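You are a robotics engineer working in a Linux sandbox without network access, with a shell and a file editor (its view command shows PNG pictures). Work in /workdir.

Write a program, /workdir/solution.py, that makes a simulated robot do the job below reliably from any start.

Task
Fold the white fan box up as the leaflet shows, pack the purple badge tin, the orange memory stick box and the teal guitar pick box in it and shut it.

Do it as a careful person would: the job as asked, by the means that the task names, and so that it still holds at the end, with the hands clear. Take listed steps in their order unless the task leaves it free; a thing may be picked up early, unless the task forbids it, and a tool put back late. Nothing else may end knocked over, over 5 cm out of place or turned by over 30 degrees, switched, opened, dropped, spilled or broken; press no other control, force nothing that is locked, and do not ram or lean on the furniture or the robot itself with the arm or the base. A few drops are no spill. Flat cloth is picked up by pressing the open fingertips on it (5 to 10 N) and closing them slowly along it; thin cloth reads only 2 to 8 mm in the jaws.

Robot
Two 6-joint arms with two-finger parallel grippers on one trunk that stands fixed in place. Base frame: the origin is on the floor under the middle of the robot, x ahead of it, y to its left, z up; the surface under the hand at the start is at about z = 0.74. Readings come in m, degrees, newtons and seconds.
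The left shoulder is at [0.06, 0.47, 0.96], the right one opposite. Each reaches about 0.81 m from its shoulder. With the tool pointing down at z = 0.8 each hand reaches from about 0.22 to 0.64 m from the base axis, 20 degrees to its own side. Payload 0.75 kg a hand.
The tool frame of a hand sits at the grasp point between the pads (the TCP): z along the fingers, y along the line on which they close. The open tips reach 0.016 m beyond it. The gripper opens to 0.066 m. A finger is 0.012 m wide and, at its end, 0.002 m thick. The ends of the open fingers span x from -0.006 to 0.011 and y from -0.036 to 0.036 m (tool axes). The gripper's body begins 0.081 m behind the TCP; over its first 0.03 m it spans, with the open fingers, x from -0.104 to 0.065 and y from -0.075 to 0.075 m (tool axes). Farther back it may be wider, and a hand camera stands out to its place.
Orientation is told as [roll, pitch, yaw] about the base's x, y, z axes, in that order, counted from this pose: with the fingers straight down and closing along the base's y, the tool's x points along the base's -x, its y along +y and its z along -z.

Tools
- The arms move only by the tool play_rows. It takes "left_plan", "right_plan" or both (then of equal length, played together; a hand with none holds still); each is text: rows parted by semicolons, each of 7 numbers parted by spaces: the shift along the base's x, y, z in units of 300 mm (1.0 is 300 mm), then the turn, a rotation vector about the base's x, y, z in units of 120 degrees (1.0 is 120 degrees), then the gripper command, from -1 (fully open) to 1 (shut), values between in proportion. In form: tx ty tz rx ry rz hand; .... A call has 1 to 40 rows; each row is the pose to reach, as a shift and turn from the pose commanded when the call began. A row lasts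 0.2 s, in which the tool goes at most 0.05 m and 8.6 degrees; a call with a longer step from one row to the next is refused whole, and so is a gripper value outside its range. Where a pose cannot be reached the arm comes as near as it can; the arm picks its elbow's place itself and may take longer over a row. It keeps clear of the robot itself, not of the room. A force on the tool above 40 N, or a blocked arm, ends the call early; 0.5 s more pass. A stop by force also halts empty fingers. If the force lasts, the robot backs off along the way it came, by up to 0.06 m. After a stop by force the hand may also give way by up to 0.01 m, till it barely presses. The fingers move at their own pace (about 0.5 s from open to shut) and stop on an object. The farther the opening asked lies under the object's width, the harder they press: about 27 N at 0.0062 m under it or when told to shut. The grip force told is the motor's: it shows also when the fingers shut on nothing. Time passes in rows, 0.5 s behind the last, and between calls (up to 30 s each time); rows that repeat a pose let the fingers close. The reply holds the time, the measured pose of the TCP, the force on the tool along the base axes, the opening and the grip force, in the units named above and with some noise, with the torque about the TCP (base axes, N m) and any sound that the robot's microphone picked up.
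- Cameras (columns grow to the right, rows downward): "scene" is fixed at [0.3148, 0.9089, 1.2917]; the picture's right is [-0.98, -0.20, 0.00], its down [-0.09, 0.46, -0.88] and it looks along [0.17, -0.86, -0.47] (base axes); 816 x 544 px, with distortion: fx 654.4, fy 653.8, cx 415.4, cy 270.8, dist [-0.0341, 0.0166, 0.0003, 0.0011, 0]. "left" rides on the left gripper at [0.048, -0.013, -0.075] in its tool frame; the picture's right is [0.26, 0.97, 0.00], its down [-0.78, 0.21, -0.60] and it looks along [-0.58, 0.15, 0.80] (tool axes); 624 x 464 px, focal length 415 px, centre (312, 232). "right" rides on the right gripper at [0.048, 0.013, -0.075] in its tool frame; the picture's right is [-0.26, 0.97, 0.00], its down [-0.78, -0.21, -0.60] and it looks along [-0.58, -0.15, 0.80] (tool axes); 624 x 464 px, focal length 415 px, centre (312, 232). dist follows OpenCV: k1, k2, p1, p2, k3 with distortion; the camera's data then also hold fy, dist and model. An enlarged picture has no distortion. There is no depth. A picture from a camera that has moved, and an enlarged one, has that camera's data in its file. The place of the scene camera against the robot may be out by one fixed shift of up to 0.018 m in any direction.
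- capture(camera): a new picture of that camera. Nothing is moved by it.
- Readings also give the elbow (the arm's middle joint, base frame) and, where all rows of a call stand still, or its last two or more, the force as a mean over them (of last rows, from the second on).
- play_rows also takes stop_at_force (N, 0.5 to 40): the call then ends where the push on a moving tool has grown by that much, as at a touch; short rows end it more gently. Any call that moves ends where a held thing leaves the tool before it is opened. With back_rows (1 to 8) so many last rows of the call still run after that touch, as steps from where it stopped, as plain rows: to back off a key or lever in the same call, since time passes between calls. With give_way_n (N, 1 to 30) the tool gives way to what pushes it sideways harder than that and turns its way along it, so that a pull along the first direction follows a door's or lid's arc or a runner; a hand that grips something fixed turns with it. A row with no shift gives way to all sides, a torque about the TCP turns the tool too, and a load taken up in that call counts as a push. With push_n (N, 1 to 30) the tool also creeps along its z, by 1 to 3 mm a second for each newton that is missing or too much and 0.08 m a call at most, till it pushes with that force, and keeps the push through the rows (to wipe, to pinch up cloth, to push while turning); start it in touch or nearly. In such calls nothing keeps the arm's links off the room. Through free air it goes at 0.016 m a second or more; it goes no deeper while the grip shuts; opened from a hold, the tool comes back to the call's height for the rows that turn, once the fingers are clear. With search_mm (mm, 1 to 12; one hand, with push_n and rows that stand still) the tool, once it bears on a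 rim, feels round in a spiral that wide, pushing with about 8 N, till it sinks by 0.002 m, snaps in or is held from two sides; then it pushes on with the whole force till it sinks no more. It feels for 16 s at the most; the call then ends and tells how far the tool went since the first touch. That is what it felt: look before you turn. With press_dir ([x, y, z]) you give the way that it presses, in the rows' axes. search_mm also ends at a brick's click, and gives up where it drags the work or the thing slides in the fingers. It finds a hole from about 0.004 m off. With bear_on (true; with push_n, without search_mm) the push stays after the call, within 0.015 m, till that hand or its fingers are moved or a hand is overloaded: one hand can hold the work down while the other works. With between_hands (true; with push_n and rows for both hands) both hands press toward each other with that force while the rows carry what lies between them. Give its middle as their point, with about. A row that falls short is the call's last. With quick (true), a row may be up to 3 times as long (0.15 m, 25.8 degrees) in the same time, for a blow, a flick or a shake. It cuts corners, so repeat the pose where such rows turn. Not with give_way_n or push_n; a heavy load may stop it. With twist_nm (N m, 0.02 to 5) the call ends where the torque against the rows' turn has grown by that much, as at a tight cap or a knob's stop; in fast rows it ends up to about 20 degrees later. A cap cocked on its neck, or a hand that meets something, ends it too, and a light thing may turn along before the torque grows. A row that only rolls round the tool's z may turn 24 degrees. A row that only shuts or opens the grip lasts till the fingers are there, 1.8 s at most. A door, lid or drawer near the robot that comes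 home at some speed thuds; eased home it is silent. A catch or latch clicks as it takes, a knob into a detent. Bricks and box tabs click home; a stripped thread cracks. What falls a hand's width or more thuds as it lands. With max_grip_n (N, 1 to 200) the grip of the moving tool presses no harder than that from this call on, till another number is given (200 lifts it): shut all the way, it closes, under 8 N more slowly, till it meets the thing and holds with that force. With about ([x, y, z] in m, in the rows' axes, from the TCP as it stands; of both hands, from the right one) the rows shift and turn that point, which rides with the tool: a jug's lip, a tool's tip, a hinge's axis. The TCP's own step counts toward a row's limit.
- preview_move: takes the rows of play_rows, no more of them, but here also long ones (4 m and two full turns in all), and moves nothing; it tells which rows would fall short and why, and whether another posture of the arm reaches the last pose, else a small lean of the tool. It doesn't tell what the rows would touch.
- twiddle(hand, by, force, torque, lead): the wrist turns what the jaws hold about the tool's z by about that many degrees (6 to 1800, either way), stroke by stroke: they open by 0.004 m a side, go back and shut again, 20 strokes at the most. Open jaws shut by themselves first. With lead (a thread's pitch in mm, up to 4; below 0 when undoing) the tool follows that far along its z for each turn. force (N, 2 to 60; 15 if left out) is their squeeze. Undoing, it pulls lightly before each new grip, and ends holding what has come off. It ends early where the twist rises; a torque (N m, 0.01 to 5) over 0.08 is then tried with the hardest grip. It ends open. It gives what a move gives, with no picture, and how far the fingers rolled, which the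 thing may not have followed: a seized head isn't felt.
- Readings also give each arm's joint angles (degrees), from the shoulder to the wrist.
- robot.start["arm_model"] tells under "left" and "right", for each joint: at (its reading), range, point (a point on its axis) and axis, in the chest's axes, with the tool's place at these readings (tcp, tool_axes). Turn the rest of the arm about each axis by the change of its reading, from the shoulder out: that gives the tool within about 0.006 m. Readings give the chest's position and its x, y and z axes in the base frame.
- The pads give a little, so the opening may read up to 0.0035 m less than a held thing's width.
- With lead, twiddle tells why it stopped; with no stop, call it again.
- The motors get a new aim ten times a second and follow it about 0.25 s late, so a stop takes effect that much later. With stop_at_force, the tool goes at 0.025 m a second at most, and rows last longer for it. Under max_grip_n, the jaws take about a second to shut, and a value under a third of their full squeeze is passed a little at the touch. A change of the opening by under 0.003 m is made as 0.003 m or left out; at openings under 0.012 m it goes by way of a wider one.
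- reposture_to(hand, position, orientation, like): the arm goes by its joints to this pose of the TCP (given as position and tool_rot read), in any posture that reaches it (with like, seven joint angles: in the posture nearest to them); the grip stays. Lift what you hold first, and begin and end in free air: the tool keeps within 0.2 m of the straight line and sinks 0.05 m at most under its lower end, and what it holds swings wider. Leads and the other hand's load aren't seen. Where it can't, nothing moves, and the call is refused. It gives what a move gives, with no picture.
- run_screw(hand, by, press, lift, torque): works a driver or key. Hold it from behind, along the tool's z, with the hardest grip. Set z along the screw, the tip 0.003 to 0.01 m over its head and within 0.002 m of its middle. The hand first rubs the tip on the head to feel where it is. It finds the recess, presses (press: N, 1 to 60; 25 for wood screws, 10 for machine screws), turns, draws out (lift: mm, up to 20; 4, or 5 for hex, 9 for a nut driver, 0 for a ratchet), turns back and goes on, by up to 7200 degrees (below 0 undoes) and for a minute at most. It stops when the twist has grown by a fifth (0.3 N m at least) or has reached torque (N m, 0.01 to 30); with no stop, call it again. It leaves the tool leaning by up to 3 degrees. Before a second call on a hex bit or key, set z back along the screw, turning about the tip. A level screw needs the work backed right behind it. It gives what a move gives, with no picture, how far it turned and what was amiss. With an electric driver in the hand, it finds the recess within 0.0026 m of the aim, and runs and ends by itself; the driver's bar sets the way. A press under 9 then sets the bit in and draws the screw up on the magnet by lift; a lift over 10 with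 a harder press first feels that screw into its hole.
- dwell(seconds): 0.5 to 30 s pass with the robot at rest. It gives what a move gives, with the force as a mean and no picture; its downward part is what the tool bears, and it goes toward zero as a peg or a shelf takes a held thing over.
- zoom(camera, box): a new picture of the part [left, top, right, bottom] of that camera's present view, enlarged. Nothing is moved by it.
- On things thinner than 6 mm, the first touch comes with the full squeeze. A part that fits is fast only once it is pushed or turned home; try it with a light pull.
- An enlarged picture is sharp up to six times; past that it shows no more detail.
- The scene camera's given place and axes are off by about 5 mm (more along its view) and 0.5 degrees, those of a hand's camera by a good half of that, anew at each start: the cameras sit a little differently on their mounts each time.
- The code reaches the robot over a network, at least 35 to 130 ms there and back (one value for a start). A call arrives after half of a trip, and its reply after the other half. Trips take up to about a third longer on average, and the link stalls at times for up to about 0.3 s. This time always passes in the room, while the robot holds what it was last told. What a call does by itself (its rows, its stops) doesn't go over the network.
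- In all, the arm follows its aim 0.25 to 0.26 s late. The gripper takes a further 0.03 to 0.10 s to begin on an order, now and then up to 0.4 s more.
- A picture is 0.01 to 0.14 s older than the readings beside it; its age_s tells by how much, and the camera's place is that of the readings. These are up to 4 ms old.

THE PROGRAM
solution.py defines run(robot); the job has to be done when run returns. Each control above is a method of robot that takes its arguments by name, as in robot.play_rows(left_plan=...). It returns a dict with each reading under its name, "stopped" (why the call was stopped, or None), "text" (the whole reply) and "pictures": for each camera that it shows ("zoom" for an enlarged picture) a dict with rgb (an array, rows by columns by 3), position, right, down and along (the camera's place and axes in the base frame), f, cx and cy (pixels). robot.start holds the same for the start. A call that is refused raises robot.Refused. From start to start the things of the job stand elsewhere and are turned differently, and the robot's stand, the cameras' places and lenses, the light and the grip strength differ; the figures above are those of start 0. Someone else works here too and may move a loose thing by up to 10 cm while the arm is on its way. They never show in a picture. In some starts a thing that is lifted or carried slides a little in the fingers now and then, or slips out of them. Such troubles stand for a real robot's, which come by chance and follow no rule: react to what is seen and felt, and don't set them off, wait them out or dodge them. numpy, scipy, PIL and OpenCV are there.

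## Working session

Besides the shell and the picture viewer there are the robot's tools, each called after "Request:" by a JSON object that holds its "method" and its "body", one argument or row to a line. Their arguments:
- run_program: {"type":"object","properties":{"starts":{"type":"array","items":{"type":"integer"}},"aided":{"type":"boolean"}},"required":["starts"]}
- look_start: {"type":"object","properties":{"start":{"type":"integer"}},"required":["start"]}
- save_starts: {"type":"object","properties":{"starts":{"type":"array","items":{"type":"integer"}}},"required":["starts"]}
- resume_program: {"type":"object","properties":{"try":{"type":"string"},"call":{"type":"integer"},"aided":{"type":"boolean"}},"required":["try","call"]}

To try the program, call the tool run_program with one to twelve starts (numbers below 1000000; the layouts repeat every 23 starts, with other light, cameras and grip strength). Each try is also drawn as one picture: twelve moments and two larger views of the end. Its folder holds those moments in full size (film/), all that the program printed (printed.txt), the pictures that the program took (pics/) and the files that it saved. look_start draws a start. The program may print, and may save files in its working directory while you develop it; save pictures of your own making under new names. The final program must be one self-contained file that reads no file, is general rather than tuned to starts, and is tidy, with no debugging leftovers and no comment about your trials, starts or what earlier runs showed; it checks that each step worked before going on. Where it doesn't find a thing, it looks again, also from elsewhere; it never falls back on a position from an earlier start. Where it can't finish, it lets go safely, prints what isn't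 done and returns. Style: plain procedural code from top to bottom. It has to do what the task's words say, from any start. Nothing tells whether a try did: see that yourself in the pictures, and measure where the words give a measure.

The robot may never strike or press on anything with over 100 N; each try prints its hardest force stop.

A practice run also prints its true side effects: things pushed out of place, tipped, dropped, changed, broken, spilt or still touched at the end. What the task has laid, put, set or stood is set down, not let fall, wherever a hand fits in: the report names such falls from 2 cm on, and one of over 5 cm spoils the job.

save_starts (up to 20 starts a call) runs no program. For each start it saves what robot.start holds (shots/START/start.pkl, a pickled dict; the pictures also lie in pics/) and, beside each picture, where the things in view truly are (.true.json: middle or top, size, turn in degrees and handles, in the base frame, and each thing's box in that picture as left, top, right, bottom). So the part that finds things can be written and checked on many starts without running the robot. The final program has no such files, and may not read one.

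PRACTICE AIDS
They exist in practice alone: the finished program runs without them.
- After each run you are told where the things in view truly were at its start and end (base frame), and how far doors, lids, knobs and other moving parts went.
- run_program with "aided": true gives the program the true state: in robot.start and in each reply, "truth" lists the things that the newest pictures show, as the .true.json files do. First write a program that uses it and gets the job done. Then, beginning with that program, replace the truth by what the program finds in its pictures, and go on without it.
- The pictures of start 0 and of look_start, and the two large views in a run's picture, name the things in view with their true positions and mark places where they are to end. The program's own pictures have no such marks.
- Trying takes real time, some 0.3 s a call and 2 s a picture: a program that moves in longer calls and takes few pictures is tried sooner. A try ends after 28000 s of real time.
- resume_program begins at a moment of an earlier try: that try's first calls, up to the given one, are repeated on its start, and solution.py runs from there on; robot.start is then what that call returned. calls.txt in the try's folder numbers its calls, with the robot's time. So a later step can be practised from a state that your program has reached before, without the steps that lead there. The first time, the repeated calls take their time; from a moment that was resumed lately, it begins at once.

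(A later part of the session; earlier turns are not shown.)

View /workdir/dev/leaf.png

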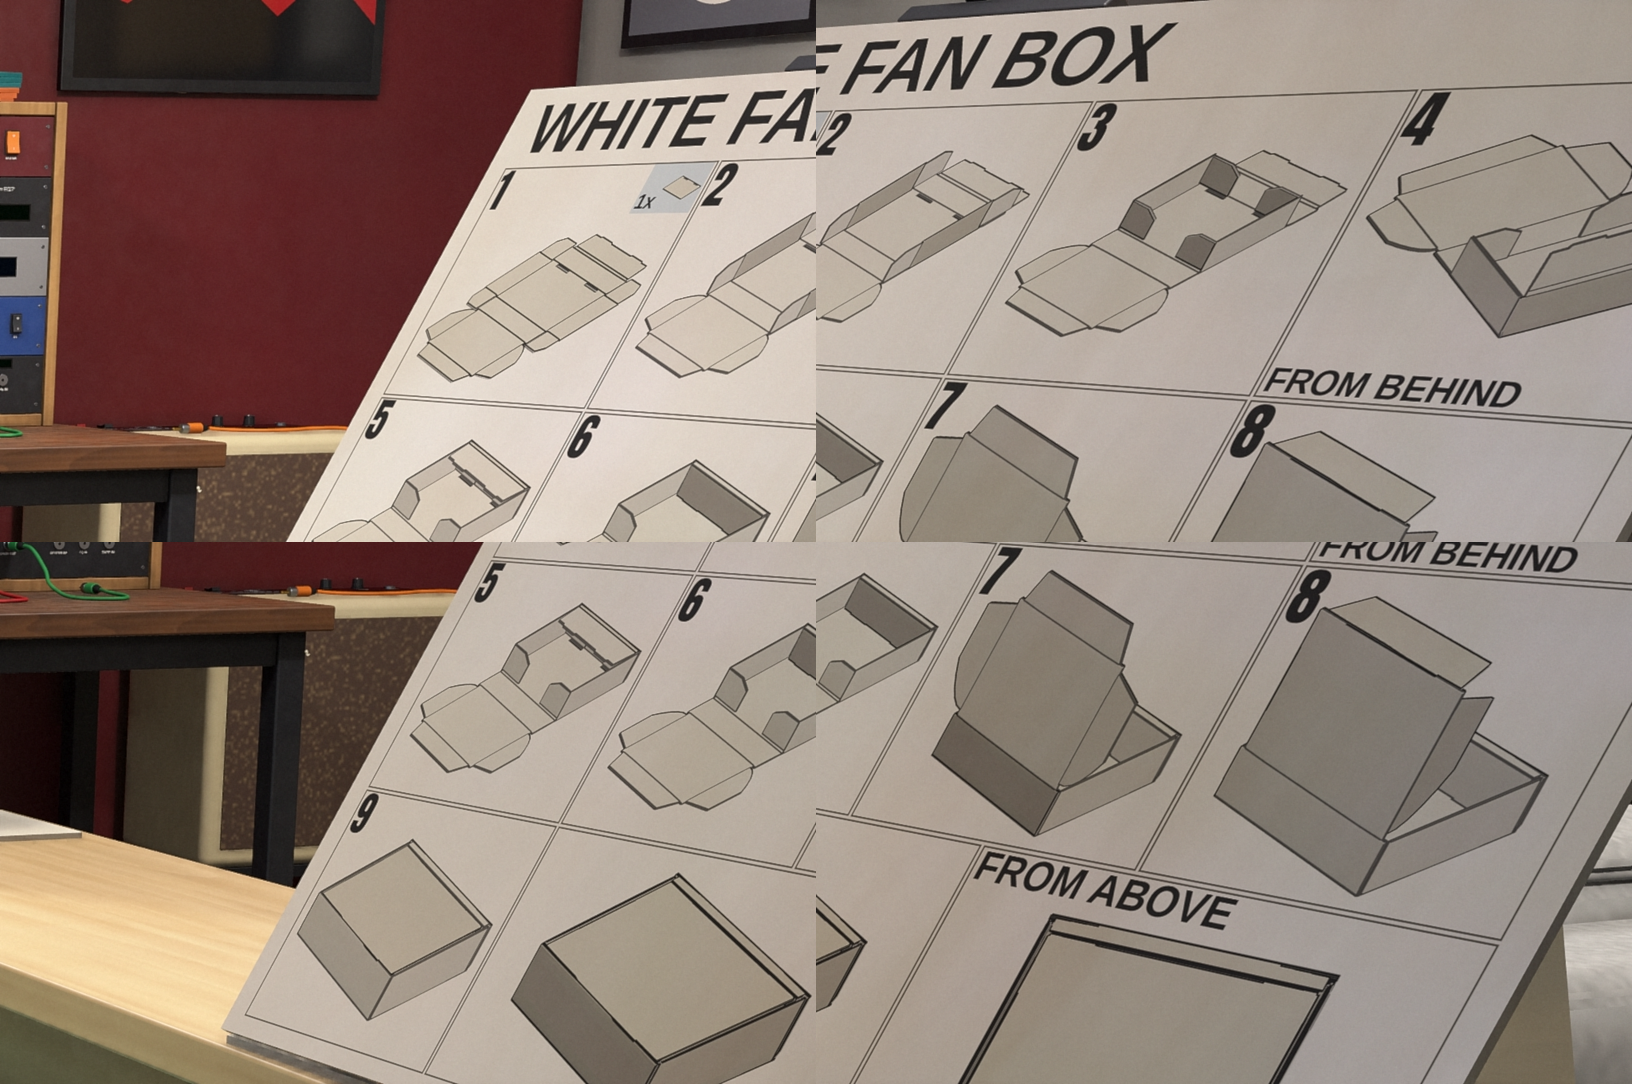

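View /workdir/runs/003_start2/pics/005_zoom.png

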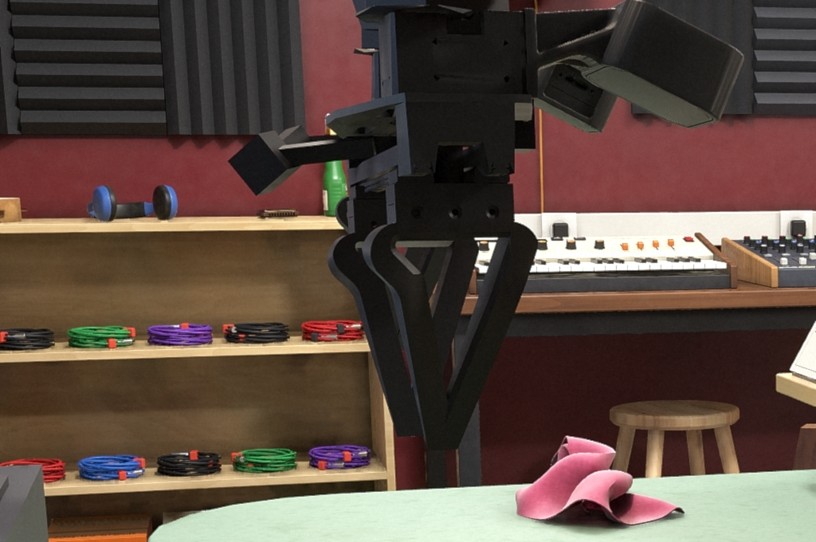

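```bash
cd /workdir; python3 - <<'EOF'
import json,glob
seen={}
import numpy as np
for s in range(20):
  for c in ('scene','left','right'):
    t=json.load(open(f'/workdir/shots/{s}/pics/000_{c}.true.json'))['things']
    b=[x for x in t if x['name']=='white fan box']
    if not b: 
        continue
    b=b[0]
    a=np.radians(b['yaw']);R=np.array([[np.cos(a),np.sin(a)],[-np.sin(a),np.cos(a)]])
    for x in t:
        if 'pivot' in x:
            f=lambda p:R@(np.array(p[:2])-b['centre'][:2])
            seen.setdefault(x['name'],[]).append(np.r_[f(x['centre']),f(x['pivot']),f(x.get('handles',[[0,0]])[0]) if 'handles' in x else [0,0],R@x['axis'][:2],x['shut_open']])
        else: seen.setdefault('other '+x['name'],[]).append(np.r_[x.get('size',[0,0])[:2]])
np.set_printoptions(precision=4,suppress=True,linewidth=200)
for k,v in seen.items(): print(k,len(v),np.mean(v,0))
EOF
cat > dev/m3.py <<'EOF'
import cv2, numpy as np, pickle
ims=[]
for s in range(20):
    d=pickle.load(open(f'shots/{s}/start.pkl','rb'))
    im=d['pictures']['left']['rgb'][...,::-1].copy()
    cv2.putText(im,str(s),(10,40),0,1.5,(0,255,255),3)
    ims.append(cv2.resize(im,(312,232),interpolation=cv2.INTER_AREA))
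cv2.imwrite('dev/all0.png',np.vstack([np.hstack(ims[i*5:i*5+5]) for i in range(4)]))
EOF
python3 dev/m3.py
```

```text
other white fan box 60 [0.173 0.138]
other purple badge tin 60 [0.05 0.05]
other white fan box inside 60 [0.146 0.101]
other orange memory stick box 60 [0.07  0.032]
other teal guitar pick box 60 [0.052 0.038]
other brown goods board 60 [0.15 0.24]
white fan box inner wall 57 [ 0.0002 -0.1432  0.0002 -0.1209  0.     -0.1574 -1.0012 -0.0001 90.      0.    ]
white fan box wall top 57 [ 0.0001 -0.1178  0.0001 -0.114   0.      0.     -1.001   0.0003 90.      0.    ]
white fan box right front ear 48 [ 0.109  -0.0944  0.1097 -0.0658  0.1047 -0.1166 -1.0011  0.0003 90.      0.    ]
white fan box front wall 57 [-0.     -0.0918 -0.     -0.069   0.      0.     -1.001   0.0003 90.      0.    ]
white fan box right side 54 [ 0.1091 -0.0001  0.0866  0.      0.      0.     -0.0007 -1.0008 90.      0.    ]
white fan box left front ear 54 [-0.1089 -0.0944 -0.1097 -0.0659 -0.0997 -0.1165 -1.0008  0.0001 90.      0.    ]
white fan box left side 60 [-0.1092 -0.0001 -0.0865 -0.0002  0.      0.     -0.      1.0011 90.      0.    ]
white fan box right back ear 36 [ 0.109   0.0911  0.1097  0.0656  0.1047  0.11    1.0013 -0.0009 90.      0.    ]
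white fan box back wall 60 [-0.0001  0.0917 -0.      0.0689  0.      0.      1.0011  0.     90.      0.    ]
white fan box left back ear 57 [-0.1091  0.0911 -0.1098  0.0655 -0.0999  0.11    1.0009  0.0002 90.      0.    ]
white fan box left lid wing 27 [-0.0995  0.1807 -0.0825  0.1782 -0.1118  0.1909 -0.0025  1.0009 90.      0.    ]
white fan box lid 21 [-0.0004  0.1781 -0.0002  0.1141  0.      0.      1.0021  0.0019 90.      0.    ]
other yellow kids t-shirt 6 [0. 0.]
white fan box right lid wing 6 [ 0.0983  0.1812  0.082   0.1783  0.1106  0.1915  0.0014 -1.0035 90.      0.    ]
```

View /workdir/dev/all0.png

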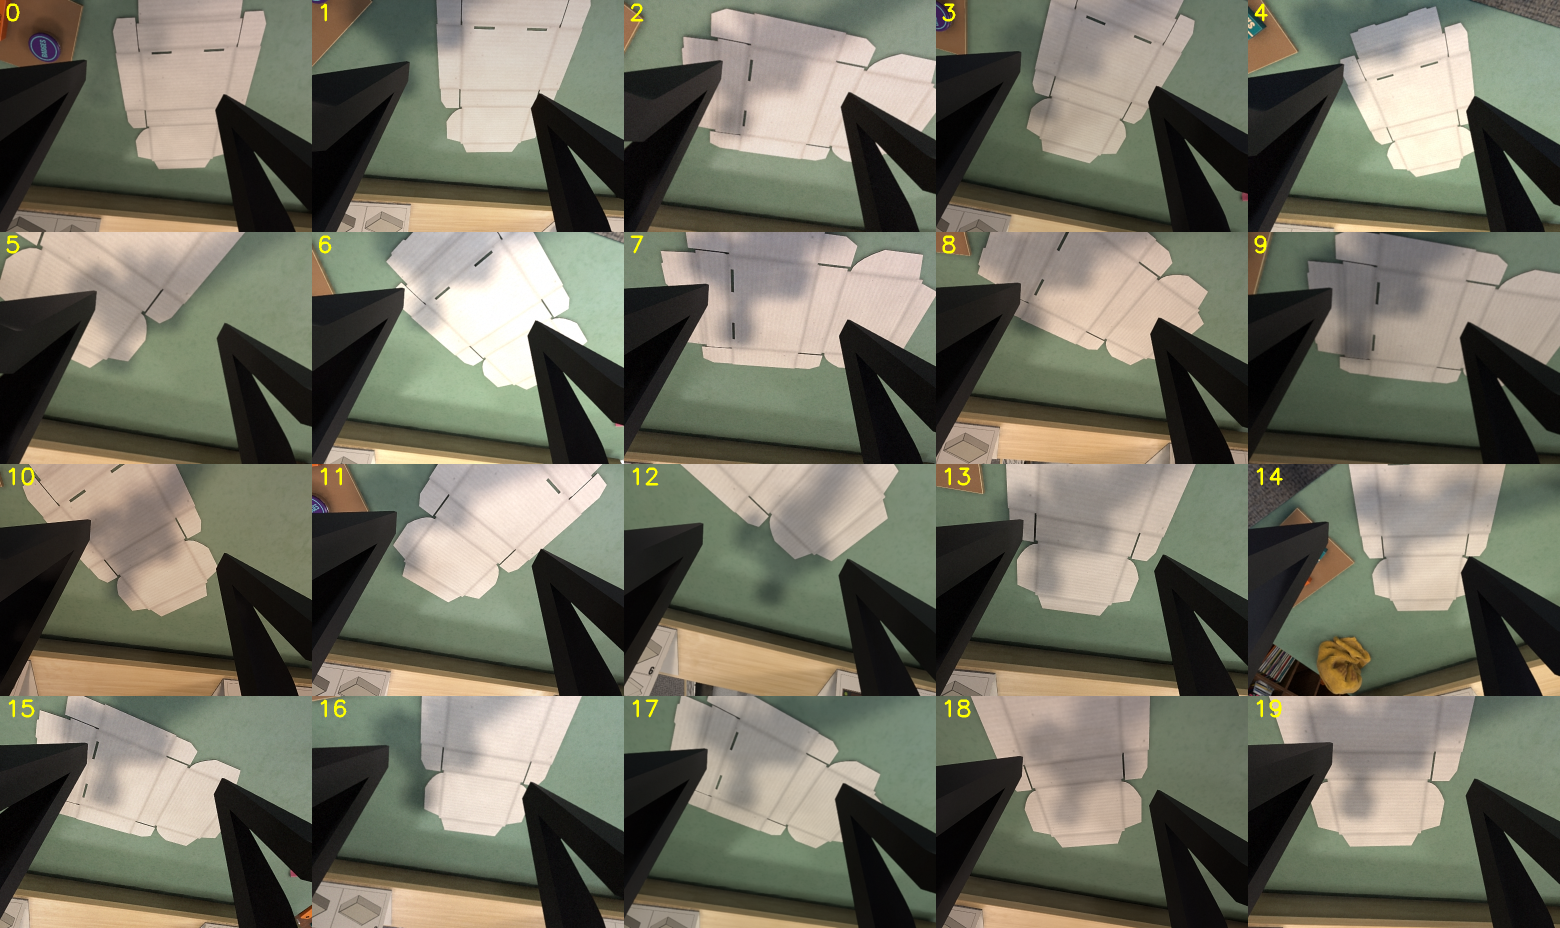

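```bash
cd /workdir; pip list 2>/dev/null | head -50; cat > dev/m4.py <<'EOF'
import cv2, numpy as np, json
c=json.load(open('runs/002_start0/pics/006_zoom.json')); im=cv2.imread('runs/002_start0/pics/006_zoom.png')
print(c)
P=np.array(c['position']);R=np.array([c['right'],c['down'],c['along']])
a=np.radians(-75.3);ex=np.array([np.cos(a),np.sin(a),0]);ey=np.array([-np.sin(a),np.cos(a),0]);o=np.array([.459,.238,.743])
v,u=np.meshgrid(np.arange(-200,320,1/3)/1000,np.arange(-160,160,1/3)/1000)
X=o+u[...,None]*ex+v[...,None]*ey
q=(X-P)@R.T
out=cv2.remap(im,(q[...,0]/q[...,2]*c['f']+c['cx']).astype('f4'),(q[...,1]/q[...,2]*c['f']+c['cy']).astype('f4'),cv2.INTER_CUBIC)
for k in range(-200,320,20):
    cv2.line(out,((k+200)*3,0),((k+200)*3,15),(0,255,255));cv2.putText(out,str(k),((k+200)*3-10,30),0,.4,(0,255,255))
for k in range(-160,160,20):
    cv2.line(out,(0,(k+160)*3),(15,(k+160)*3),(0,255,255));cv2.putText(out,str(k),(18,(k+160)*3+4),0,.4,(0,255,255))
cv2.imwrite('dev/rect.png',out)
EOF
python3 dev/m4.py
cat > solution.py <<'EOF'
import time
def run(robot):
    t=time.time()
    r=robot.play_rows(left_plan="0 0 0 0 0 0 -1; 0 0 0 0 0 0 -1")
    print(r['text'], r.keys(), r['pictures'].keys(), time.time()-t)
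    r=robot.play_rows(left_plan=";".join(f"{0.05*i} {0.05*i} {-0.1*i} 0 0 0 1" for i in range(1,6)))
    print(r['text'], r['pictures'].keys(), time.time()-t)
    r=robot.preview_move(left_plan="1 -1 0 0 0 0 1")
    print(r['text'], r.keys())
    r=robot.play_rows(left_plan=";".join(f"0 0 {-0.05*i} 0 0 0 1" for i in range(1,11)),stop_at_force=8)
    print(r['text'], r['stopped'], time.time()-t)
    r=robot.dwell(seconds=1)
    print(r['text'], time.time()-t)
    r=robot.capture(camera='left')
    print(r['text'], time.time()-t)
    r=robot.play_rows(left_plan="0 0 0.1 0 0 0 1")
    print(r['text'], time.time()-t)
    r=robot.zoom(camera='left',box=[150,100,400,300])
    print(r['text'], time.time()-t)
    r=robot.capture(camera='scene')
    print(r['text'], time.time()-t)
    r=robot.play_rows(left_plan=";".join(f"0 0 {0.01*i} 0 0 0 1" for i in range(1,41)))
    print(r['text'], time.time()-t)
EOF
```

```text
{'position': [0.3148, 0.9089, 1.2917], 'right': [-0.9805, -0.1965, 0.0], 'down': [-0.0927, 0.4624, -0.8818], 'along': [0.1733, -0.8646, -0.4716], 'f': 1325.5, 'cx': 501.5, 'cy': 27.5, 'age_s': 0.075}
```

Request:
{"method": "run_program", "body": {
  "starts": [0]
}}

```text
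start 0: the program ran to its end; ended at 21 s after 10 calls; force stops 0; side effects: none; picture: runs/004_start0/film.png
truly, at the start (base frame, m): white fan box middle [0.459, 0.238, 0.741], turned -75.0 degrees; purple badge tin middle [0.434, -0.022, 0.758], turned -180.0 degrees; white fan box inside top [0.46, 0.238, 0.743], turned -75.0 degrees; orange memory stick box middle [0.399, -0.094, 0.757], turned 161.0 degrees; teal guitar pick box middle [0.397, -0.174, 0.757], turned 177.0 degrees; brown goods board middle [0.408, -0.096, 0.744], turned 168.0 degrees; white fan box inner wall middle [0.32, 0.201, 0.741], turned to 0.0 degrees (shut 90.0, open 0.0); white fan box wall top middle [0.345, 0.208, 0.741], turned to -0.0 degrees (shut 90.0, open 0.0); white fan box right front ear middle [0.395, 0.108, 0.741], turned to -0.0 degrees (shut 90.0, open 0.0); white fan box front wall middle [0.37, 0.214, 0.741], turned to -0.0 degrees (shut 90.0, open 0.0); white fan box right side middle [0.486, 0.132, 0.741], turned to 0.0 degrees (shut 90.0, open 0.0); white fan box left front ear middle [0.34, 0.319, 0.741], turned to -0.0 degrees (shut 90.0, open 0.0); white fan box left side middle [0.431, 0.343, 0.741], turned to 0.0 degrees (shut 90.0, open 0.0); white fan box right back ear middle [0.574, 0.156, 0.741], turned to 0.0 degrees (shut 90.0, open 0.0); white fan box back wall middle [0.547, 0.261, 0.741], turned to -0.0 degrees (shut 90.0, open 0.0); white fan box left back ear middle [0.519, 0.366, 0.741], turned to 0.0 degrees (shut 90.0, open 0.0)
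truly, at the end (base frame, m): white fan box middle [0.459, 0.238, 0.742], turned -75.0 degrees; purple badge tin middle [0.434, -0.022, 0.758], turned -180.0 degrees; white fan box inside top [0.46, 0.238, 0.743], turned -75.0 degrees; orange memory stick box middle [0.399, -0.094, 0.757], turned 161.0 degrees; teal guitar pick box middle [0.397, -0.174, 0.757], turned 177.0 degrees; white fan box front wall middle [0.37, 0.214, 0.741], turned to 0.0 degrees (shut 90.0, open 0.0); white fan box wall top middle [0.345, 0.208, 0.741], turned to 0.0 degrees (shut 90.0, open 0.0); white fan box inner wall middle [0.32, 0.201, 0.742], turned to 0.0 degrees (shut 90.0, open 0.0); white fan box right front ear middle [0.395, 0.108, 0.742], turned to 0.0 degrees (shut 90.0, open 0.0); white fan box left front ear middle [0.34, 0.319, 0.742], turned to 0.0 degrees (shut 90.0, open 0.0); white fan box right side middle [0.486, 0.132, 0.742], turned to 0.0 degrees (shut 90.0, open 0.0); white fan box left side middle [0.431, 0.343, 0.742], turned to 0.0 degrees (shut 90.0, open 0.0); white fan box back wall middle [0.547, 0.261, 0.742], turned to -0.0 degrees (shut 90.0, open 0.0); white fan box right back ear middle [0.574, 0.155, 0.742], turned to -0.0 degrees (shut 90.0, open 0.0); white fan box left back ear middle [0.519, 0.366, 0.742], turned to -0.0 degrees (shut 90.0, open 0.0); brown goods board middle [0.408, -0.096, 0.744], turned 168.0 degrees
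truly, parts that move: white fan box inner wall turns from 90 (shut) to 0 (open) degrees: 0 at the start, 0 to 0 on the way, 0 at the end; white fan box wall top turns from 90 (shut) to 0 (open) degrees: -0 at the start, -0 to -0 on the way, 0 at the end; white fan box right front ear turns from 90 (shut) to 0 (open) degrees: -0 at the start, -0 to -0 on the way, 0 at the end; white fan box front wall turns from 90 (shut) to 0 (open) degrees: -0 at the start, -0 to -0 on the way, 0 at the end; white fan box right side turns from 90 (shut) to 0 (open) degrees: 0 at the start, 0 to 0 on the way, 0 at the end; white fan box left front ear turns from 90 (shut) to 0 (open) degrees: -0 at the start, -0 to -0 on the way, 0 at the end; white fan box left side turns from 90 (shut) to 0 (open) degrees: 0 at the start, 0 to 0 on the way, 0 at the end; white fan box right back ear turns from 90 (shut) to 0 (open) degrees: 0 at the start, 0 to 0 on the way, -0 at the end
 on the row's line, as far along as the tool got 9.930041313171387
time_s: 10.8
left_position: [0.3973, 0.221, 0.7593]
left_tool_rot: [0.0, 0.3, 0.0]
left_ft_force: [0.1, 0.0, -0.1]
left_mean force: [-0.04, 0.07, 0.84]
left_wrist_torque: [0.02, -0.09, -0.02]
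left_finger_gap: 0.0
left_grip_force: 19.9
left_joint angles: [36.3, 33.4, 0.0, 103.5, 0.3, 43.5, 36.1]
left_elbow: [0.2331, 0.343, 1.1781]
right_position: [0.3428, -0.0836, 1.0149]
right_tool_rot: [-0.8, 0.5, 0.2]
right_ft_force: [-0.4, 0.3, 1.4]
right_mean force: [0.08, 0.46, 0.35]
right_wrist_torque: [-0.08, 0.02, 0.0]
right_finger_gap: 0.066
right_grip_force: 0.1
right_joint angles: [53.8, 25.3, 0.0, 62.9, 0.0, 92.7, 53.6]
right_elbow: [0.1682, -0.3228, 1.2059]
chest position: [0.0, -0.0, 0.96]
chest axes: [[1.0, 0.0, 0.0], [0.0, 1.0, 0.0], [0.0, 0.0, 1.0]] 13.185474157333374
taken 13.861950397491455
time_s: 11.7
left_position: [0.3944, 0.223, 0.7811]
left_tool_rot: [0.4, 1.0, 0.0]
left_ft_force: [3.5, -2.6, -4.7]
left_wrist_torque: [-0.1, -0.14, -0.02]
left_finger_gap: 0.0
left_grip_force: 20.2
left_joint angles: [36.3, 30.4, 0.0, 103.5, 0.3, 47.2, 36.1]
left_elbow: [0.2242, 0.3499, 1.1889]
right_position: [0.3428, -0.0836, 1.0149]
right_tool_rot: [-0.8, 0.5, 0.2]
right_ft_force: [1.0, 0.4, 0.1]
right_wrist_torque: [-0.08, 0.06, 0.0]
right_finger_gap: 0.066
right_grip_force: 0.0
right_joint angles: [53.8, 25.3, 0.0, 62.9, 0.0, 92.7, 53.6]
right_elbow: [0.1682, -0.3228, 1.2059]
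left joints allow a turn about the tool's z of: [210.0, -140.0]
chest position: [0.0, -0.0, 0.96]
chest axes: [[1.0, 0.0, 0.0], [0.0, 1.0, 0.0], [0.0, 0.0, 1.0]] 15.14931607246399
2.32 times; it has an f, cx and cy of its own 15.794237852096558
taken 16.706085205078125
time_s: 20.6
left_position: [0.3968, 0.2209, 0.9005]
left_tool_rot: [0.7, 1.3, 0.0]
left_ft_force: [0.8, -1.2, -4.2]
left_wrist_torque: [-0.16, -0.13, 0.06]
left_finger_gap: 0.0
left_grip_force: 20.2
left_joint angles: [36.4, 18.5, 0.0, 96.3, 0.3, 66.7, 36.2]
left_elbow: [0.1821, 0.38, 1.2262]
right_position: [0.3429, -0.0835, 1.0148]
right_tool_rot: [-0.7, 0.5, 0.2]
right_ft_force: [-0.6, 0.4, 0.3]
right_wrist_torque: [-0.03, 0.03, -0.01]
right_finger_gap: 0.066
right_grip_force: 0.0
right_joint angles: [53.8, 25.3, 0.0, 62.9, 0.0, 92.6, 53.5]
right_elbow: [0.1682, -0.3228, 1.2059]
left joints allow a turn about the tool's z of: [210.0, -130.0]
chest position: [0.0, -0.0, 0.96]
chest axes: [[1.0, 0.0, 0.0], [0.0, 1.0, 0.0], [0.0, 0.0, 1.0]] 24.44178795814514
```

View /workdir/dev/rect.png

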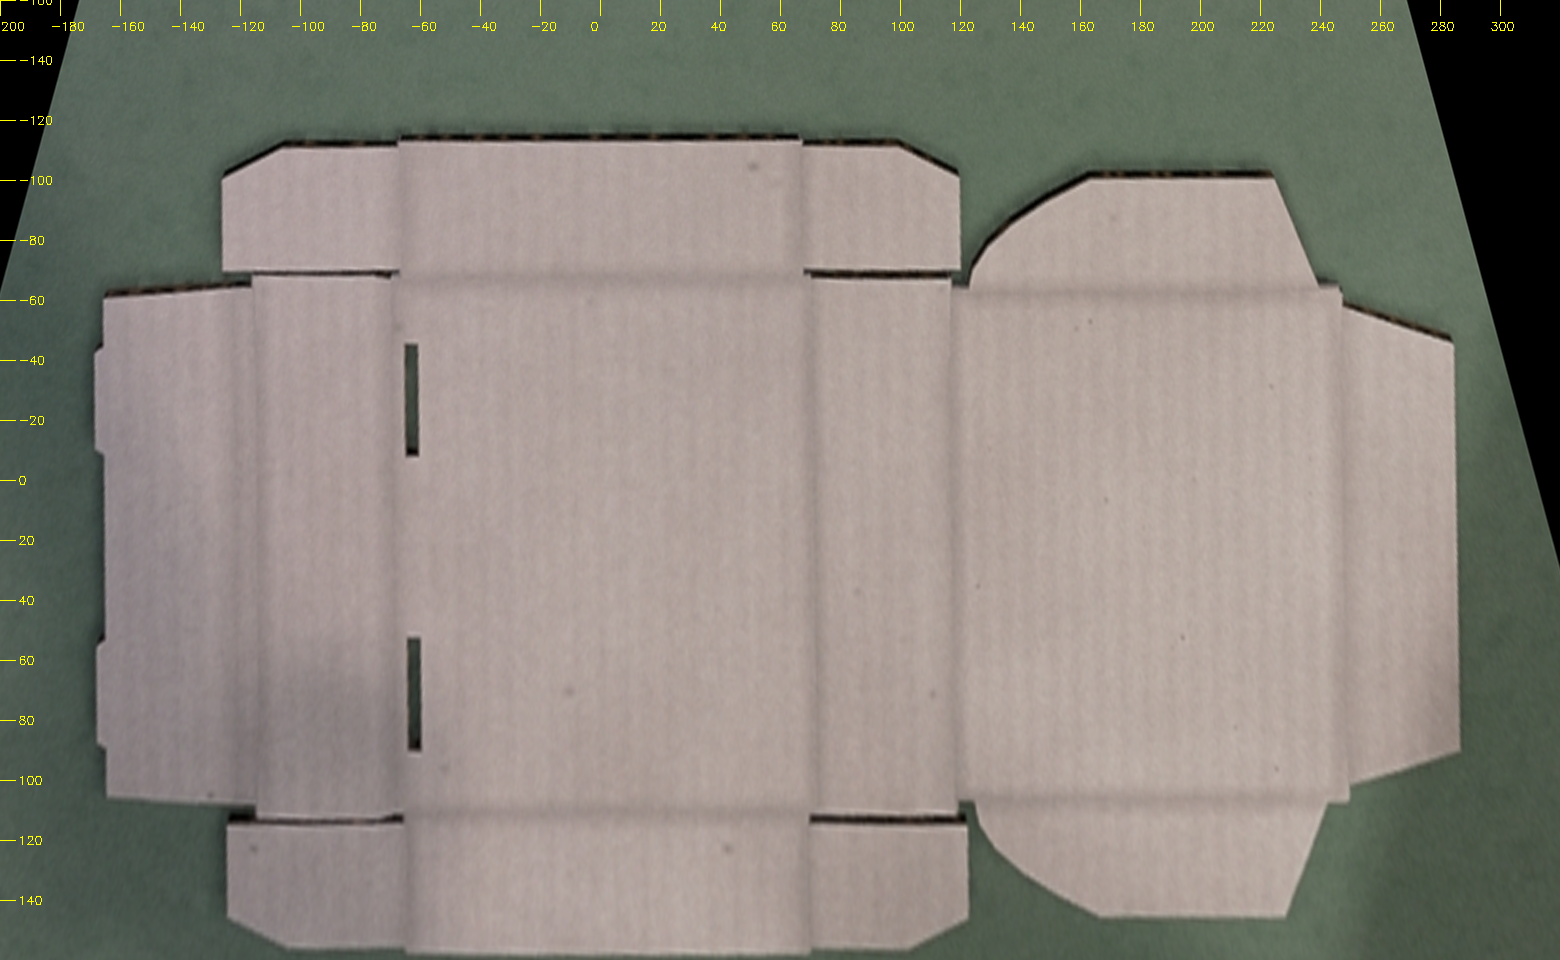

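```bash
cd /workdir; grep -v -E "^(right_|chest|left_elbow|left_wrist)" runs/004_start0/printed.txt | head -70; cat runs/004_start0/calls.txt; ls runs/004_start0/pics; python3 -c "import mujoco" ; python3 -c "import matplotlib"; python3 -c "import numba"; which gcc g++ cc
```

```text
time_s: 1.0
left_position: [0.3225, 0.1444, 1.04]
left_tool_rot: [0.7, 0.5, -0.1]
left_ft_force: [-0.4, 0.0, 1.3]
left_mean force: [0.2, 0.12, -0.01]
left_finger_gap: 0.066
left_grip_force: 0.0
left_joint angles: [51.1, 12.1, 0.0, 78.1, 0.0, 90.6, 51.0]
left joints allow a turn about the tool's z of: [220.0, -120.0]
time_s: 2.6
left_position: [0.3965, 0.2194, 0.8924]
left_tool_rot: [0.2, 0.3, 0.0]
left_ft_force: [-0.3, -0.5, 2.2]
left_finger_gap: 0.0
left_grip_force: 19.6
left_joint angles: [36.7, 18.6, 0.0, 97.8, 0.0, 64.0, 36.7]
left joints allow a turn about the tool's z of: [210.0, -130.0]
left hand would fall short: row 1 (row 1: the arm is stretched; short by 0.253 m and 0.0 degrees; no clear posture reaches the last pose from here) dict_keys(['stopped', 'text', 'left hand would fall short', 'pictures'])
time_s: 9.2
left_position: [0.3974, 0.221, 0.7592]
left_tool_rot: [0.0, 0.3, 0.0]
left_ft_force: [-0.5, 0.9, 2.7]
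left_finger_gap: 0.0
left_grip_force: 19.8
left_joint angles: [36.4, 33.4, 0.0, 103.5, 0.3, 43.4, 36.1]
left joints allow a turn about the tool's z of: [210.0, -140.0]
stopped in row 10 (left hand): the force on the tool changed by as much as was asked; the commanded pose now lies on the row's line, as far along as the tool got stopped in row 10 (left hand): the force on the tool changed by as much as was asked; the commanded pose now lies on the row's line, as far along as the tool got 9.930041313171387
time_s: 10.8
left_position: [0.3973, 0.221, 0.7593]
left_tool_rot: [0.0, 0.3, 0.0]
left_ft_force: [0.1, 0.0, -0.1]
left_mean force: [-0.04, 0.07, 0.84]
left_finger_gap: 0.0
left_grip_force: 19.9
left_joint angles: [36.3, 33.4, 0.0, 103.5, 0.3, 43.5, 36.1]
taken 13.861950397491455
time_s: 11.7
left_position: [0.3944, 0.223, 0.7811]
left_tool_rot: [0.4, 1.0, 0.0]
left_ft_force: [3.5, -2.6, -4.7]
left_finger_gap: 0.0
left_grip_force: 20.2
left_joint angles: [36.3, 30.4, 0.0, 103.5, 0.3, 47.2, 36.1]
left joints allow a turn about the tool's z of: [210.0, -140.0]
2.32 times; it has an f, cx and cy of its own 15.794237852096558
taken 16.706085205078125
time_s: 20.6
left_position: [0.3968, 0.2209, 0.9005]
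left_tool_rot: [0.7, 1.3, 0.0]
left_ft_force: [0.8, -1.2, -4.2]
left_finger_gap: 0.0
left_grip_force: 20.2
left_joint angles: [36.4, 18.5, 0.0, 96.3, 0.3, 66.7, 36.2]
left joints allow a turn about the tool's z of: [210.0, -130.0]
1 1.0 s play_rows
2 2.6 s play_rows
3 2.7 s preview_move
4 9.2 s play_rows
5 10.8 s dwell
6 10.9 s capture
7 11.7 s play_rows
8 11.9 s zoom
9 11.9 s capture
10 20.6 s play_rows
000_left.json
000_left.png
000_right.json
000_right.png
000_scene.json
000_scene.png
007_left.json
007_left.png
009_zoom.json
009_zoom.png
010_scene.json
010_scene.pngTraceback (most recent call last):
  File "<string>", line 1, in <module>
    import matplotlib
ModuleNotFoundError: No module named 'matplotlib'
Traceback (most recent call last):
  File "<string>", line 1, in <module>
    import numba
ModuleNotFoundError: No module named 'numba'
which: no gcc in (/usr/local/sbin:/usr/local/bin:/usr/sbin:/usr/bin:/sbin:/bin)
which: no g++ in (/usr/local/sbin:/usr/local/bin:/usr/sbin:/usr/bin:/sbin:/bin)
which: no cc in (/usr/local/sbin:/usr/local/bin:/usr/sbin:/usr/bin:/sbin:/bin)
```

```bash
cd /workdir; python3 -c "import mujoco; print(mujoco.__version__)"; python3 --version; python3 - <<'EOF'
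import importlib.metadata as m
print(sorted((d.metadata['Name'],d.version) for d in m.distributions()))
EOF
```

```text
3.10.0
Python 3.13.15
[('PyOpenGL', '3.1.10'), ('absl-py', '2.2.2'), ('etils', '1.12.0'), ('fsspec', '2024.12.0'), ('glfw', '2.10.0'), ('importlib_resources', '6.4.4'), ('mujoco', '3.10.0'), ('numpy', '2.3.5'), ('opencv-python-headless', '4.12.0.88'), ('pillow', '12.3.0'), ('scipy', '1.16.1'), ('typing_extensions', '4.15.0'), ('zipp', '3.21.0')]
```

View /workdir/runs/004_start0/pics/007_left.png

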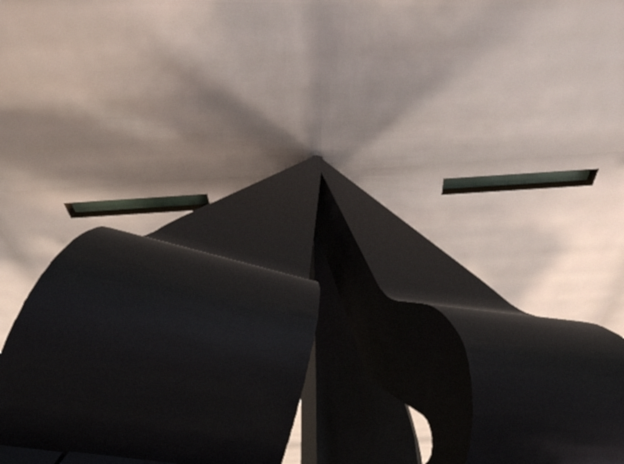

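View /workdir/runs/004_start0/pics/010_scene.png

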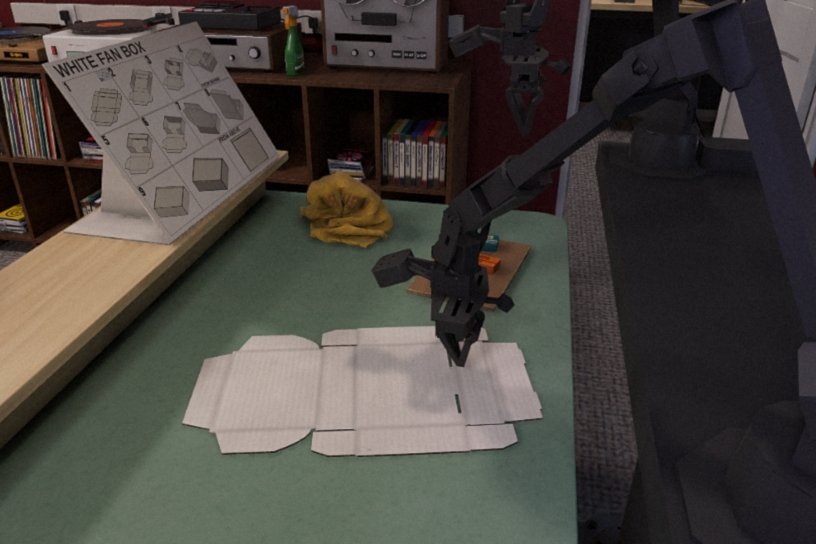

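```bash
cd /workdir; cat > dev/base.py <<'EOF'
import numpy as np, cv2, pickle, time
from scipy.spatial.transform import Rotation as Rot
np.set_printoptions(precision=4,suppress=True,linewidth=200)
DOWN=np.diag([-1.,1,-1])
UP=np.array([0,0,1.])
HANDS=('left','right')
S={}
def rot(axis,deg):
    a=np.array(axis,float); return Rot.from_rotvec(a/np.linalg.norm(a)*np.radians(deg)).as_matrix()
def pose(p,R):
    T=np.eye(4);T[:3,:3]=R;T[:3,3]=p;return T
def inv(T):
    return pose(-T[:3,:3].T@T[:3,3],T[:3,:3].T)
def logR(R): return Rot.from_matrix(R).as_rotvec()
def read_pose(h,r=None):
    r=r or S['r']
    return pose(r[h+'_position'],Rot.from_euler('xyz',r[h+'_tool_rot'],degrees=True).as_matrix()@DOWN)
JI=[0,1,3,4,5,6]
def read_q(h,r=None):
    r=r or S['r']; return np.array(r[h+'_joint angles'])[JI]
def init(robot,model=None,cmd=None):
    S['robot']=robot;S['r']=robot.start
    S['model']=model or robot.start.get('arm_model')
    S['cmd']=cmd or {h:read_pose(h) for h in HANDS}
    S['grip']={h:1-2*S['r'][h+'_finger_gap']/0.066 for h in HANDS}
    S['log']=[]
def fk(h,q,full=False):
    m=S['model'][h];T=pose([0,0,.96],np.eye(3));ax=[];pt=[]
    for k,j in enumerate(JI):
        a=np.array(m['axis'][j]);p=np.array(m['point'][j]);R=rot(a,q[k]-m['at'][j])
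        ax.append(T[:3,:3]@a);pt.append(T[:3,:3]@p+T[:3,3])
        T=T@pose(p-R@p,R)
    T=T@pose(m['tcp'],Rot.from_matrix(np.array(m['tool_axes']).T).as_matrix())
    if full:
        J=np.array([np.r_[np.cross(a,T[:3,3]-p),a] for a,p in zip(ax,pt)]).T
        return T,J,pt
    return T
def ik(h,T,q):
    q=np.array(q,float)
    for _ in range(60):
        F,J,_p=fk(h,q,True)
        e=np.r_[T[:3,3]-F[:3,3],logR(T[:3,:3]@F[:3,:3].T)]
        if np.abs(e).max()<1e-5:break
        d=np.degrees(np.linalg.solve(J.T@J+1e-6*np.eye(6),J.T@e))
        q+=d*min(1,15/np.abs(d).max())
    return q,np.abs(e).max()
def between(A,B,t):
    return pose(A[:3,3]+(B[:3,3]-A[:3,3])*t,Rot.from_rotvec(logR(B[:3,:3]@A[:3,:3].T)*t).as_matrix()@A[:3,:3])
def play(plans,**kw):
    n=max(len(v) for v in plans.values())
    for k in range(0,n,40):
        args={};last={}
        for h,v in plans.items():
            v=(v+[v[-1]]*n)[:n][k:k+40];C=S['cmd'][h]
            args[h+'_plan']=';'.join(' '.join('%.5f'%x for x in np.r_[(T[:3,3]-C[:3,3])/.3,np.degrees(logR(T[:3,:3]@C[:3,:3].T))/120,np.clip(g,-1,1)]) for T,g in v)
            last[h]=v[-1]
        r=S['r']=S['robot'].play_rows(**args,**kw)
        for h,(T,g) in last.items():
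            S['cmd'][h]=T;S['grip'][h]=g
        if r['stopped']:
            print('STOP',r['stopped'])
            for h in last:S['cmd'][h]=read_pose(h)
            break
    S['log'].append(({h:S['cmd'][h].copy() for h in HANDS},{a:b for a,b in r.items() if a!='pictures'}))
    return r
def path(h,ways,step=.03,turn=7,grip=None):
    A=S['cmd'][h];out=[];g=S['grip'][h] if grip is None else grip
    for B in ways:
        n=int(np.ceil(max(np.linalg.norm(B[:3,3]-A[:3,3])/step,np.degrees(np.linalg.norm(logR(B[:3,:3]@A[:3,:3].T)))/turn,1e-6)))
        out+=[(between(A,B,(i+1)/n),g) for i in range(n)];A=B
    return out
def go(h,ways,step=.03,turn=7,grip=None,**kw):
    if not isinstance(ways,list):ways=[ways]
    return play({h:path(h,ways,step,turn,grip)},**kw)
def gap(w): return 1-2*w/.066
def truth(name,r=None):
    for t in (r or S['r']).get('truth',[]):
        if t['name']==name:return t
def box_T():
    t=truth('white fan box');return pose([t['centre'][0],t['centre'][1],.74],rot(UP,t['yaw']))
def state(tag='',cam='scene'):
    if cam:S['r'].update({k:v for k,v in S['robot'].capture(camera=cam).items() if k=='truth'})
    r=S['r'];b=truth('white fan box') or {}
    ab=lambda n:''.join(w[0] for w in n.split()[3:])
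    print(tag,'t',r['time_s'],'box',b.get('centre'),b.get('yaw'),'tilt',b.get('tilt'),' '.join('%s=%.0f'%(ab(t['name']),t['now']) for t in sorted(r.get('truth',[]),key=lambda t:t['name']) if 'now' in t and abs(t['now'])>.5))
    for l in r['text'].split('\n'):
        if not l.startswith(('left_','right_','chest','time','left joints','right joints')):print('   !',l)
def hand(h):
    T=read_pose(h);C=S['cmd'][h]
    print('   ',h,'p',T[:3,3],'err',(T[:3,3]-C[:3,3])*1000,'F',S['r'][h+'_ft_force'],'gap',S['r'][h+'_finger_gap'],'q',read_q(h))
def toolR(z,y):
    z=np.array(z,float);z/=np.linalg.norm(z);y=np.array(y,float);y=y-z*(y@z);y/=np.linalg.norm(y)
    return np.column_stack([np.cross(y,z),y,z])
def dump(): pickle.dump((S['log'],S['model'],S['cmd'],S['grip']),open('log.pkl','wb'))
EOF
cat > dev/e1.py <<'EOF'
def run(robot):
    init(robot)
    rs=np.random.RandomState(0)
    # finger pictures
    c=robot.start['pictures']['scene']
    for yaw,g in ((0,-1),(90,-1),(90,1)):
        v=np.array([.35,.35,.9])-c['position']; a=np.degrees(np.arctan2(v[1],v[0]))+90
        go('left',pose([.35,.35,.95],rot(UP,a+yaw-90*(yaw>0)*2)@DOWN),grip=g)
        robot.dwell(seconds=.5)
        q=np.array([c['right'],c['down'],c['along']])@(np.array([.35,.35,1.0])-c['position']);u=q[0]/q[2]*c['f']+c['cx'];w=q[1]/q[2]*c['f']+c['cy']
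        robot.zoom(camera='scene',box=[int(u-150),max(0,int(w-100)),int(u+150),int(w+100)])
        hand('left')
    go('left',pose([.35,.2,.95],DOWN),grip=-1)
    for i in range(40):
        if i%8==0: T=pose([rs.uniform(.3,.5),rs.uniform(.1,.3),rs.uniform(.84,.95)],Rot.from_rotvec(rs.uniform(-.4,.4,3)).as_matrix()@DOWN)
        else: T=pose(T[:3,3]+rs.uniform(-.012,.012,3),Rot.from_rotvec(rs.uniform(-.03,.03,3)).as_matrix()@T[:3,:3])
        go('left',T)
        qc,e=ik('left',T,read_q('left'))
        print(i,qc,read_q('left')-qc,(read_pose('left')[:3,3]-T[:3,3])*1000,(fk('left',read_q('left'))[:3,3]-read_pose('left')[:3,3])*1000)
    print('truth' in S['r'])
    dump()
EOF
cat dev/base.py dev/e1.py > solution.py
```

```text
(no output)
```

Request:
{"method": "run_program", "body": {
  "starts": [13],
  "aided": true
}}

```text
start 13: the program ran to its end; ended at 48 s after 50 calls; force stops 0; side effects: none; picture: runs/005_start13/film.png
truly, at the start (base frame, m): white fan box middle [0.411, 0.211, 0.741], turned -89.0 degrees; purple badge tin middle [0.391, -0.155, 0.758], turned 15.0 degrees; white fan box inside top [0.413, 0.211, 0.743], turned -89.0 degrees; orange memory stick box middle [0.407, -0.077, 0.757], turned -4.0 degrees; teal guitar pick box middle [0.388, 0.001, 0.757], turned 12.0 degrees; brown goods board middle [0.397, -0.077, 0.744], turned 3.0 degrees; white fan box front wall middle [0.32, 0.209, 0.741], turned to -0.0 degrees (shut 90.0, open 0.0); white fan box right side middle [0.414, 0.102, 0.741], turned to 0.0 degrees (shut 90.0, open 0.0); white fan box wall top middle [0.294, 0.208, 0.741], turned to -0.0 degrees (shut 90.0, open 0.0); white fan box back wall middle [0.503, 0.213, 0.741], turned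 to -0.0 degrees (shut 90.0, open 0.0); white fan box right front ear middle [0.32, 0.1, 0.741], turned to -0.0 degrees (shut 90.0, open 0.0); white fan box left side middle [0.409, 0.32, 0.741], turned to 0.0 degrees (shut 90.0, open 0.0); white fan box inner wall middle [0.268, 0.207, 0.741], turned to 0.0 degrees (shut 90.0, open 0.0); white fan box right back ear middle [0.505, 0.104, 0.741], turned to 0.0 degrees (shut 90.0, open 0.0); white fan box left front ear middle [0.315, 0.318, 0.741], turned to -0.0 degrees (shut 90.0, open 0.0); white fan box left back ear middle [0.5, 0.322, 0.741], turned to 0.0 degrees (shut 90.0, open 0.0)
truly, at the end (base frame, m): white fan box middle [0.411, 0.211, 0.741], turned -89.0 degrees; purple badge tin middle [0.391, -0.155, 0.758], turned 15.0 degrees; white fan box inside top [0.413, 0.211, 0.743], turned -89.0 degrees; orange memory stick box middle [0.407, -0.077, 0.757], turned -4.0 degrees; teal guitar pick box middle [0.388, 0.001, 0.757], turned 12.0 degrees; white fan box left front ear middle [0.315, 0.318, 0.741], turned to -0.0 degrees (shut 90.0, open 0.0); white fan box front wall middle [0.32, 0.209, 0.741], turned to -0.0 degrees (shut 90.0, open 0.0); white fan box wall top middle [0.294, 0.208, 0.741], turned to -0.0 degrees (shut 90.0, open 0.0); white fan box inner wall middle [0.268, 0.207, 0.741], turned to 0.0 degrees (shut 90.0, open 0.0); white fan box left side middle [0.409, 0.32, 0.741], turned to 0.0 degrees (shut 90.0, open 0.0); brown goods board middle [0.397, -0.077, 0.744], turned 3.0 degrees; white fan box right front ear middle [0.32, 0.1, 0.741], turned to -0.0 degrees (shut 90.0, open 0.0); white fan box left back ear middle [0.5, 0.322, 0.741], turned to 0.0 degrees (shut 90.0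, open 0.0); white fan box back wall middle [0.503, 0.213, 0.741], turned to -0.0 degrees (shut 90.0, open 0.0); white fan box right side middle [0.414, 0.102, 0.741], turned to 0.0 degrees (shut 90.0, open 0.0); white fan box right back ear middle [0.505, 0.104, 0.741], turned to 0.0 degrees (shut 90.0, open 0.0)
truly, parts that move: white fan box front wall turns from 90 (shut) to 0 (open) degrees: -0 at the start, -0 to -0 on the way, -0 at the end; white fan box right side turns from 90 (shut) to 0 (open) degrees: 0 at the start, 0 to 0 on the way, 0 at the end; white fan box wall top turns from 90 (shut) to 0 (open) degrees: -0 at the start, -0 to -0 on the way, -0 at the end; white fan box back wall turns from 90 (shut) to 0 (open) degrees: -0 at the start, -0 to -0 on the way, -0 at the end; white fan box right front ear turns from 90 (shut) to 0 (open) degrees: -0 at the start, -0 to -0 on the way, -0 at the end; white fan box left side turns from 90 (shut) to 0 (open) degrees: 0 at the start, 0 to 0 on the way, 0 at the end; white fan box inner wall turns from 90 (shut) to 0 (open) degrees: 0 at the start, 0 to 0 on the way, 0 at the end; white fan box right back ear turns from 90 (shut) to 0 (open) degrees: 0 at the start, 0 to 0 on the way, 0 at the end
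.7081 90.6372 56.8769] [ 0.2587 -0.8692  1.28    0.0081 -0.5372 -0.0769] [-4.0388 -0.3777  1.575 ] [ 0.4239  0.2025 -0.0078]
25 [32.534  40.7751 72.5686 -7.3166 86.4098 58.7999] [ 0.366   0.8249  0.3314  0.0166 -0.0098 -0.0999] [-4.1256 -0.3127 -7.4248] [-0.2514 -0.3447 -0.2321]
26 [31.3854 41.8043 70.9085 -6.227  86.6132 56.9234] [ 0.4146 -0.3043  1.0915 -0.473  -0.3132  0.2766] [-4.0012  0.7288 -1.6972] [-0.1897 -0.0924 -0.0807]
27 [31.0022 40.299  71.3608 -8.3212 86.8517 56.8149] [ 0.3978  0.801   0.5392 -0.0788 -0.5517  0.1851] [-3.9305 -1.0643 -9.3097] [ 0.4034 -0.1901  0.36  ]
28 [31.3383 40.5918 70.2778 -7.9871 85.7612 55.4417] [ 0.0617  0.5082  1.2222 -0.3129 -0.0612  0.2583] [-5.8503  4.2166 -8.7146] [ 0.0941 -0.0295  0.025 ]
29 [32.0426 43.7935 65.4171 -9.0791 88.6764 54.4493] [ 0.0574 -0.9935  1.2829  0.0791 -0.3764 -0.0493] [-3.1991  1.2424  2.697 ] [ 0.0361 -0.1456  0.0551]
30 [31.6391 42.4589 67.5635 -7.6077 88.5803 53.9252] [ 0.4609  0.4411  0.4365 -0.4923 -0.2803  0.0748] [-2.5517 -0.7731 -5.2565] [-0.1045  0.0235 -0.0674]
31 [31.3757 41.3517 68.3357 -7.6531 88.1077 52.6653] [ 0.4243  0.9483  0.1643 -0.4469  0.0923  0.3347] [-3.4069  0.169  -8.2794] [ 0.1621 -0.3914  0.2806]
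32 [ 36.788   -5.2591 124.7954  -7.8918  49.8309  29.9742] [ 0.012  -0.1409 -0.2954  0.1918  0.5691  0.1258] [-0.5386  0.1255  1.6494] [ 0.2014 -0.3785  0.2887]
33 [ 38.7131  -6.1166 126.8054  -9.2404  48.9363  31.6295] [-0.5131 -0.2834 -0.1054  0.8404  0.4637 -1.1295] [-0.4313  1.3995  1.4663] [ 0.0884 -0.0384  0.0951]
34 [ 41.8287  -6.8286 126.6165  -9.8363  50.4426  36.3078] [-0.1287 -0.0714  0.1835  0.5363  0.2574 -0.8078] [-1.6236  0.8855 -0.8391] [-0.3617  0.0611 -0.0599]
35 [ 41.725   -5.6975 124.821  -10.8084  49.5195  37.7544] [ 0.075  -0.9025  0.679   0.1084  0.3805 -0.0544] [-3.6917  2.98    1.047 ] [-0.2279 -0.2241  0.2672]
36 [ 43.2223  -5.3986 123.9289 -11.8391  51.7049  40.7437] [-0.3223 -1.0014  0.6711  0.4391 -0.1049 -0.7437] [-1.9721  2.5769  2.1274] [-0.0248  0.1463 -0.0538]
37 [ 43.2795  -5.4452 125.5262 -12.5367  51.5925  40.1689] [-0.1795 -0.9548 -0.4262  0.4367  0.3075 -0.1689] [ 1.1629 -1.1763  6.5721] [ 0.1896 -0.1162  0.6109]
38 [ 40.3523  -4.5952 125.8625 -10.9858  48.9523  35.1509] [ 0.2477 -1.0048 -0.1625 -0.2142  0.4477  0.3491] [-0.174  -0.4168  6.2775] [ 0.0437 -0.3446  0.1342]
39 [ 41.8508  -5.287  127.4648 -12.1866  47.7652  37.8573] [-0.2508 -0.313  -0.1648  0.5866  0.4348 -0.7573] [0.0467 0.3908 2.1975] [-0.3337  0.0417 -0.1134]
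True
```

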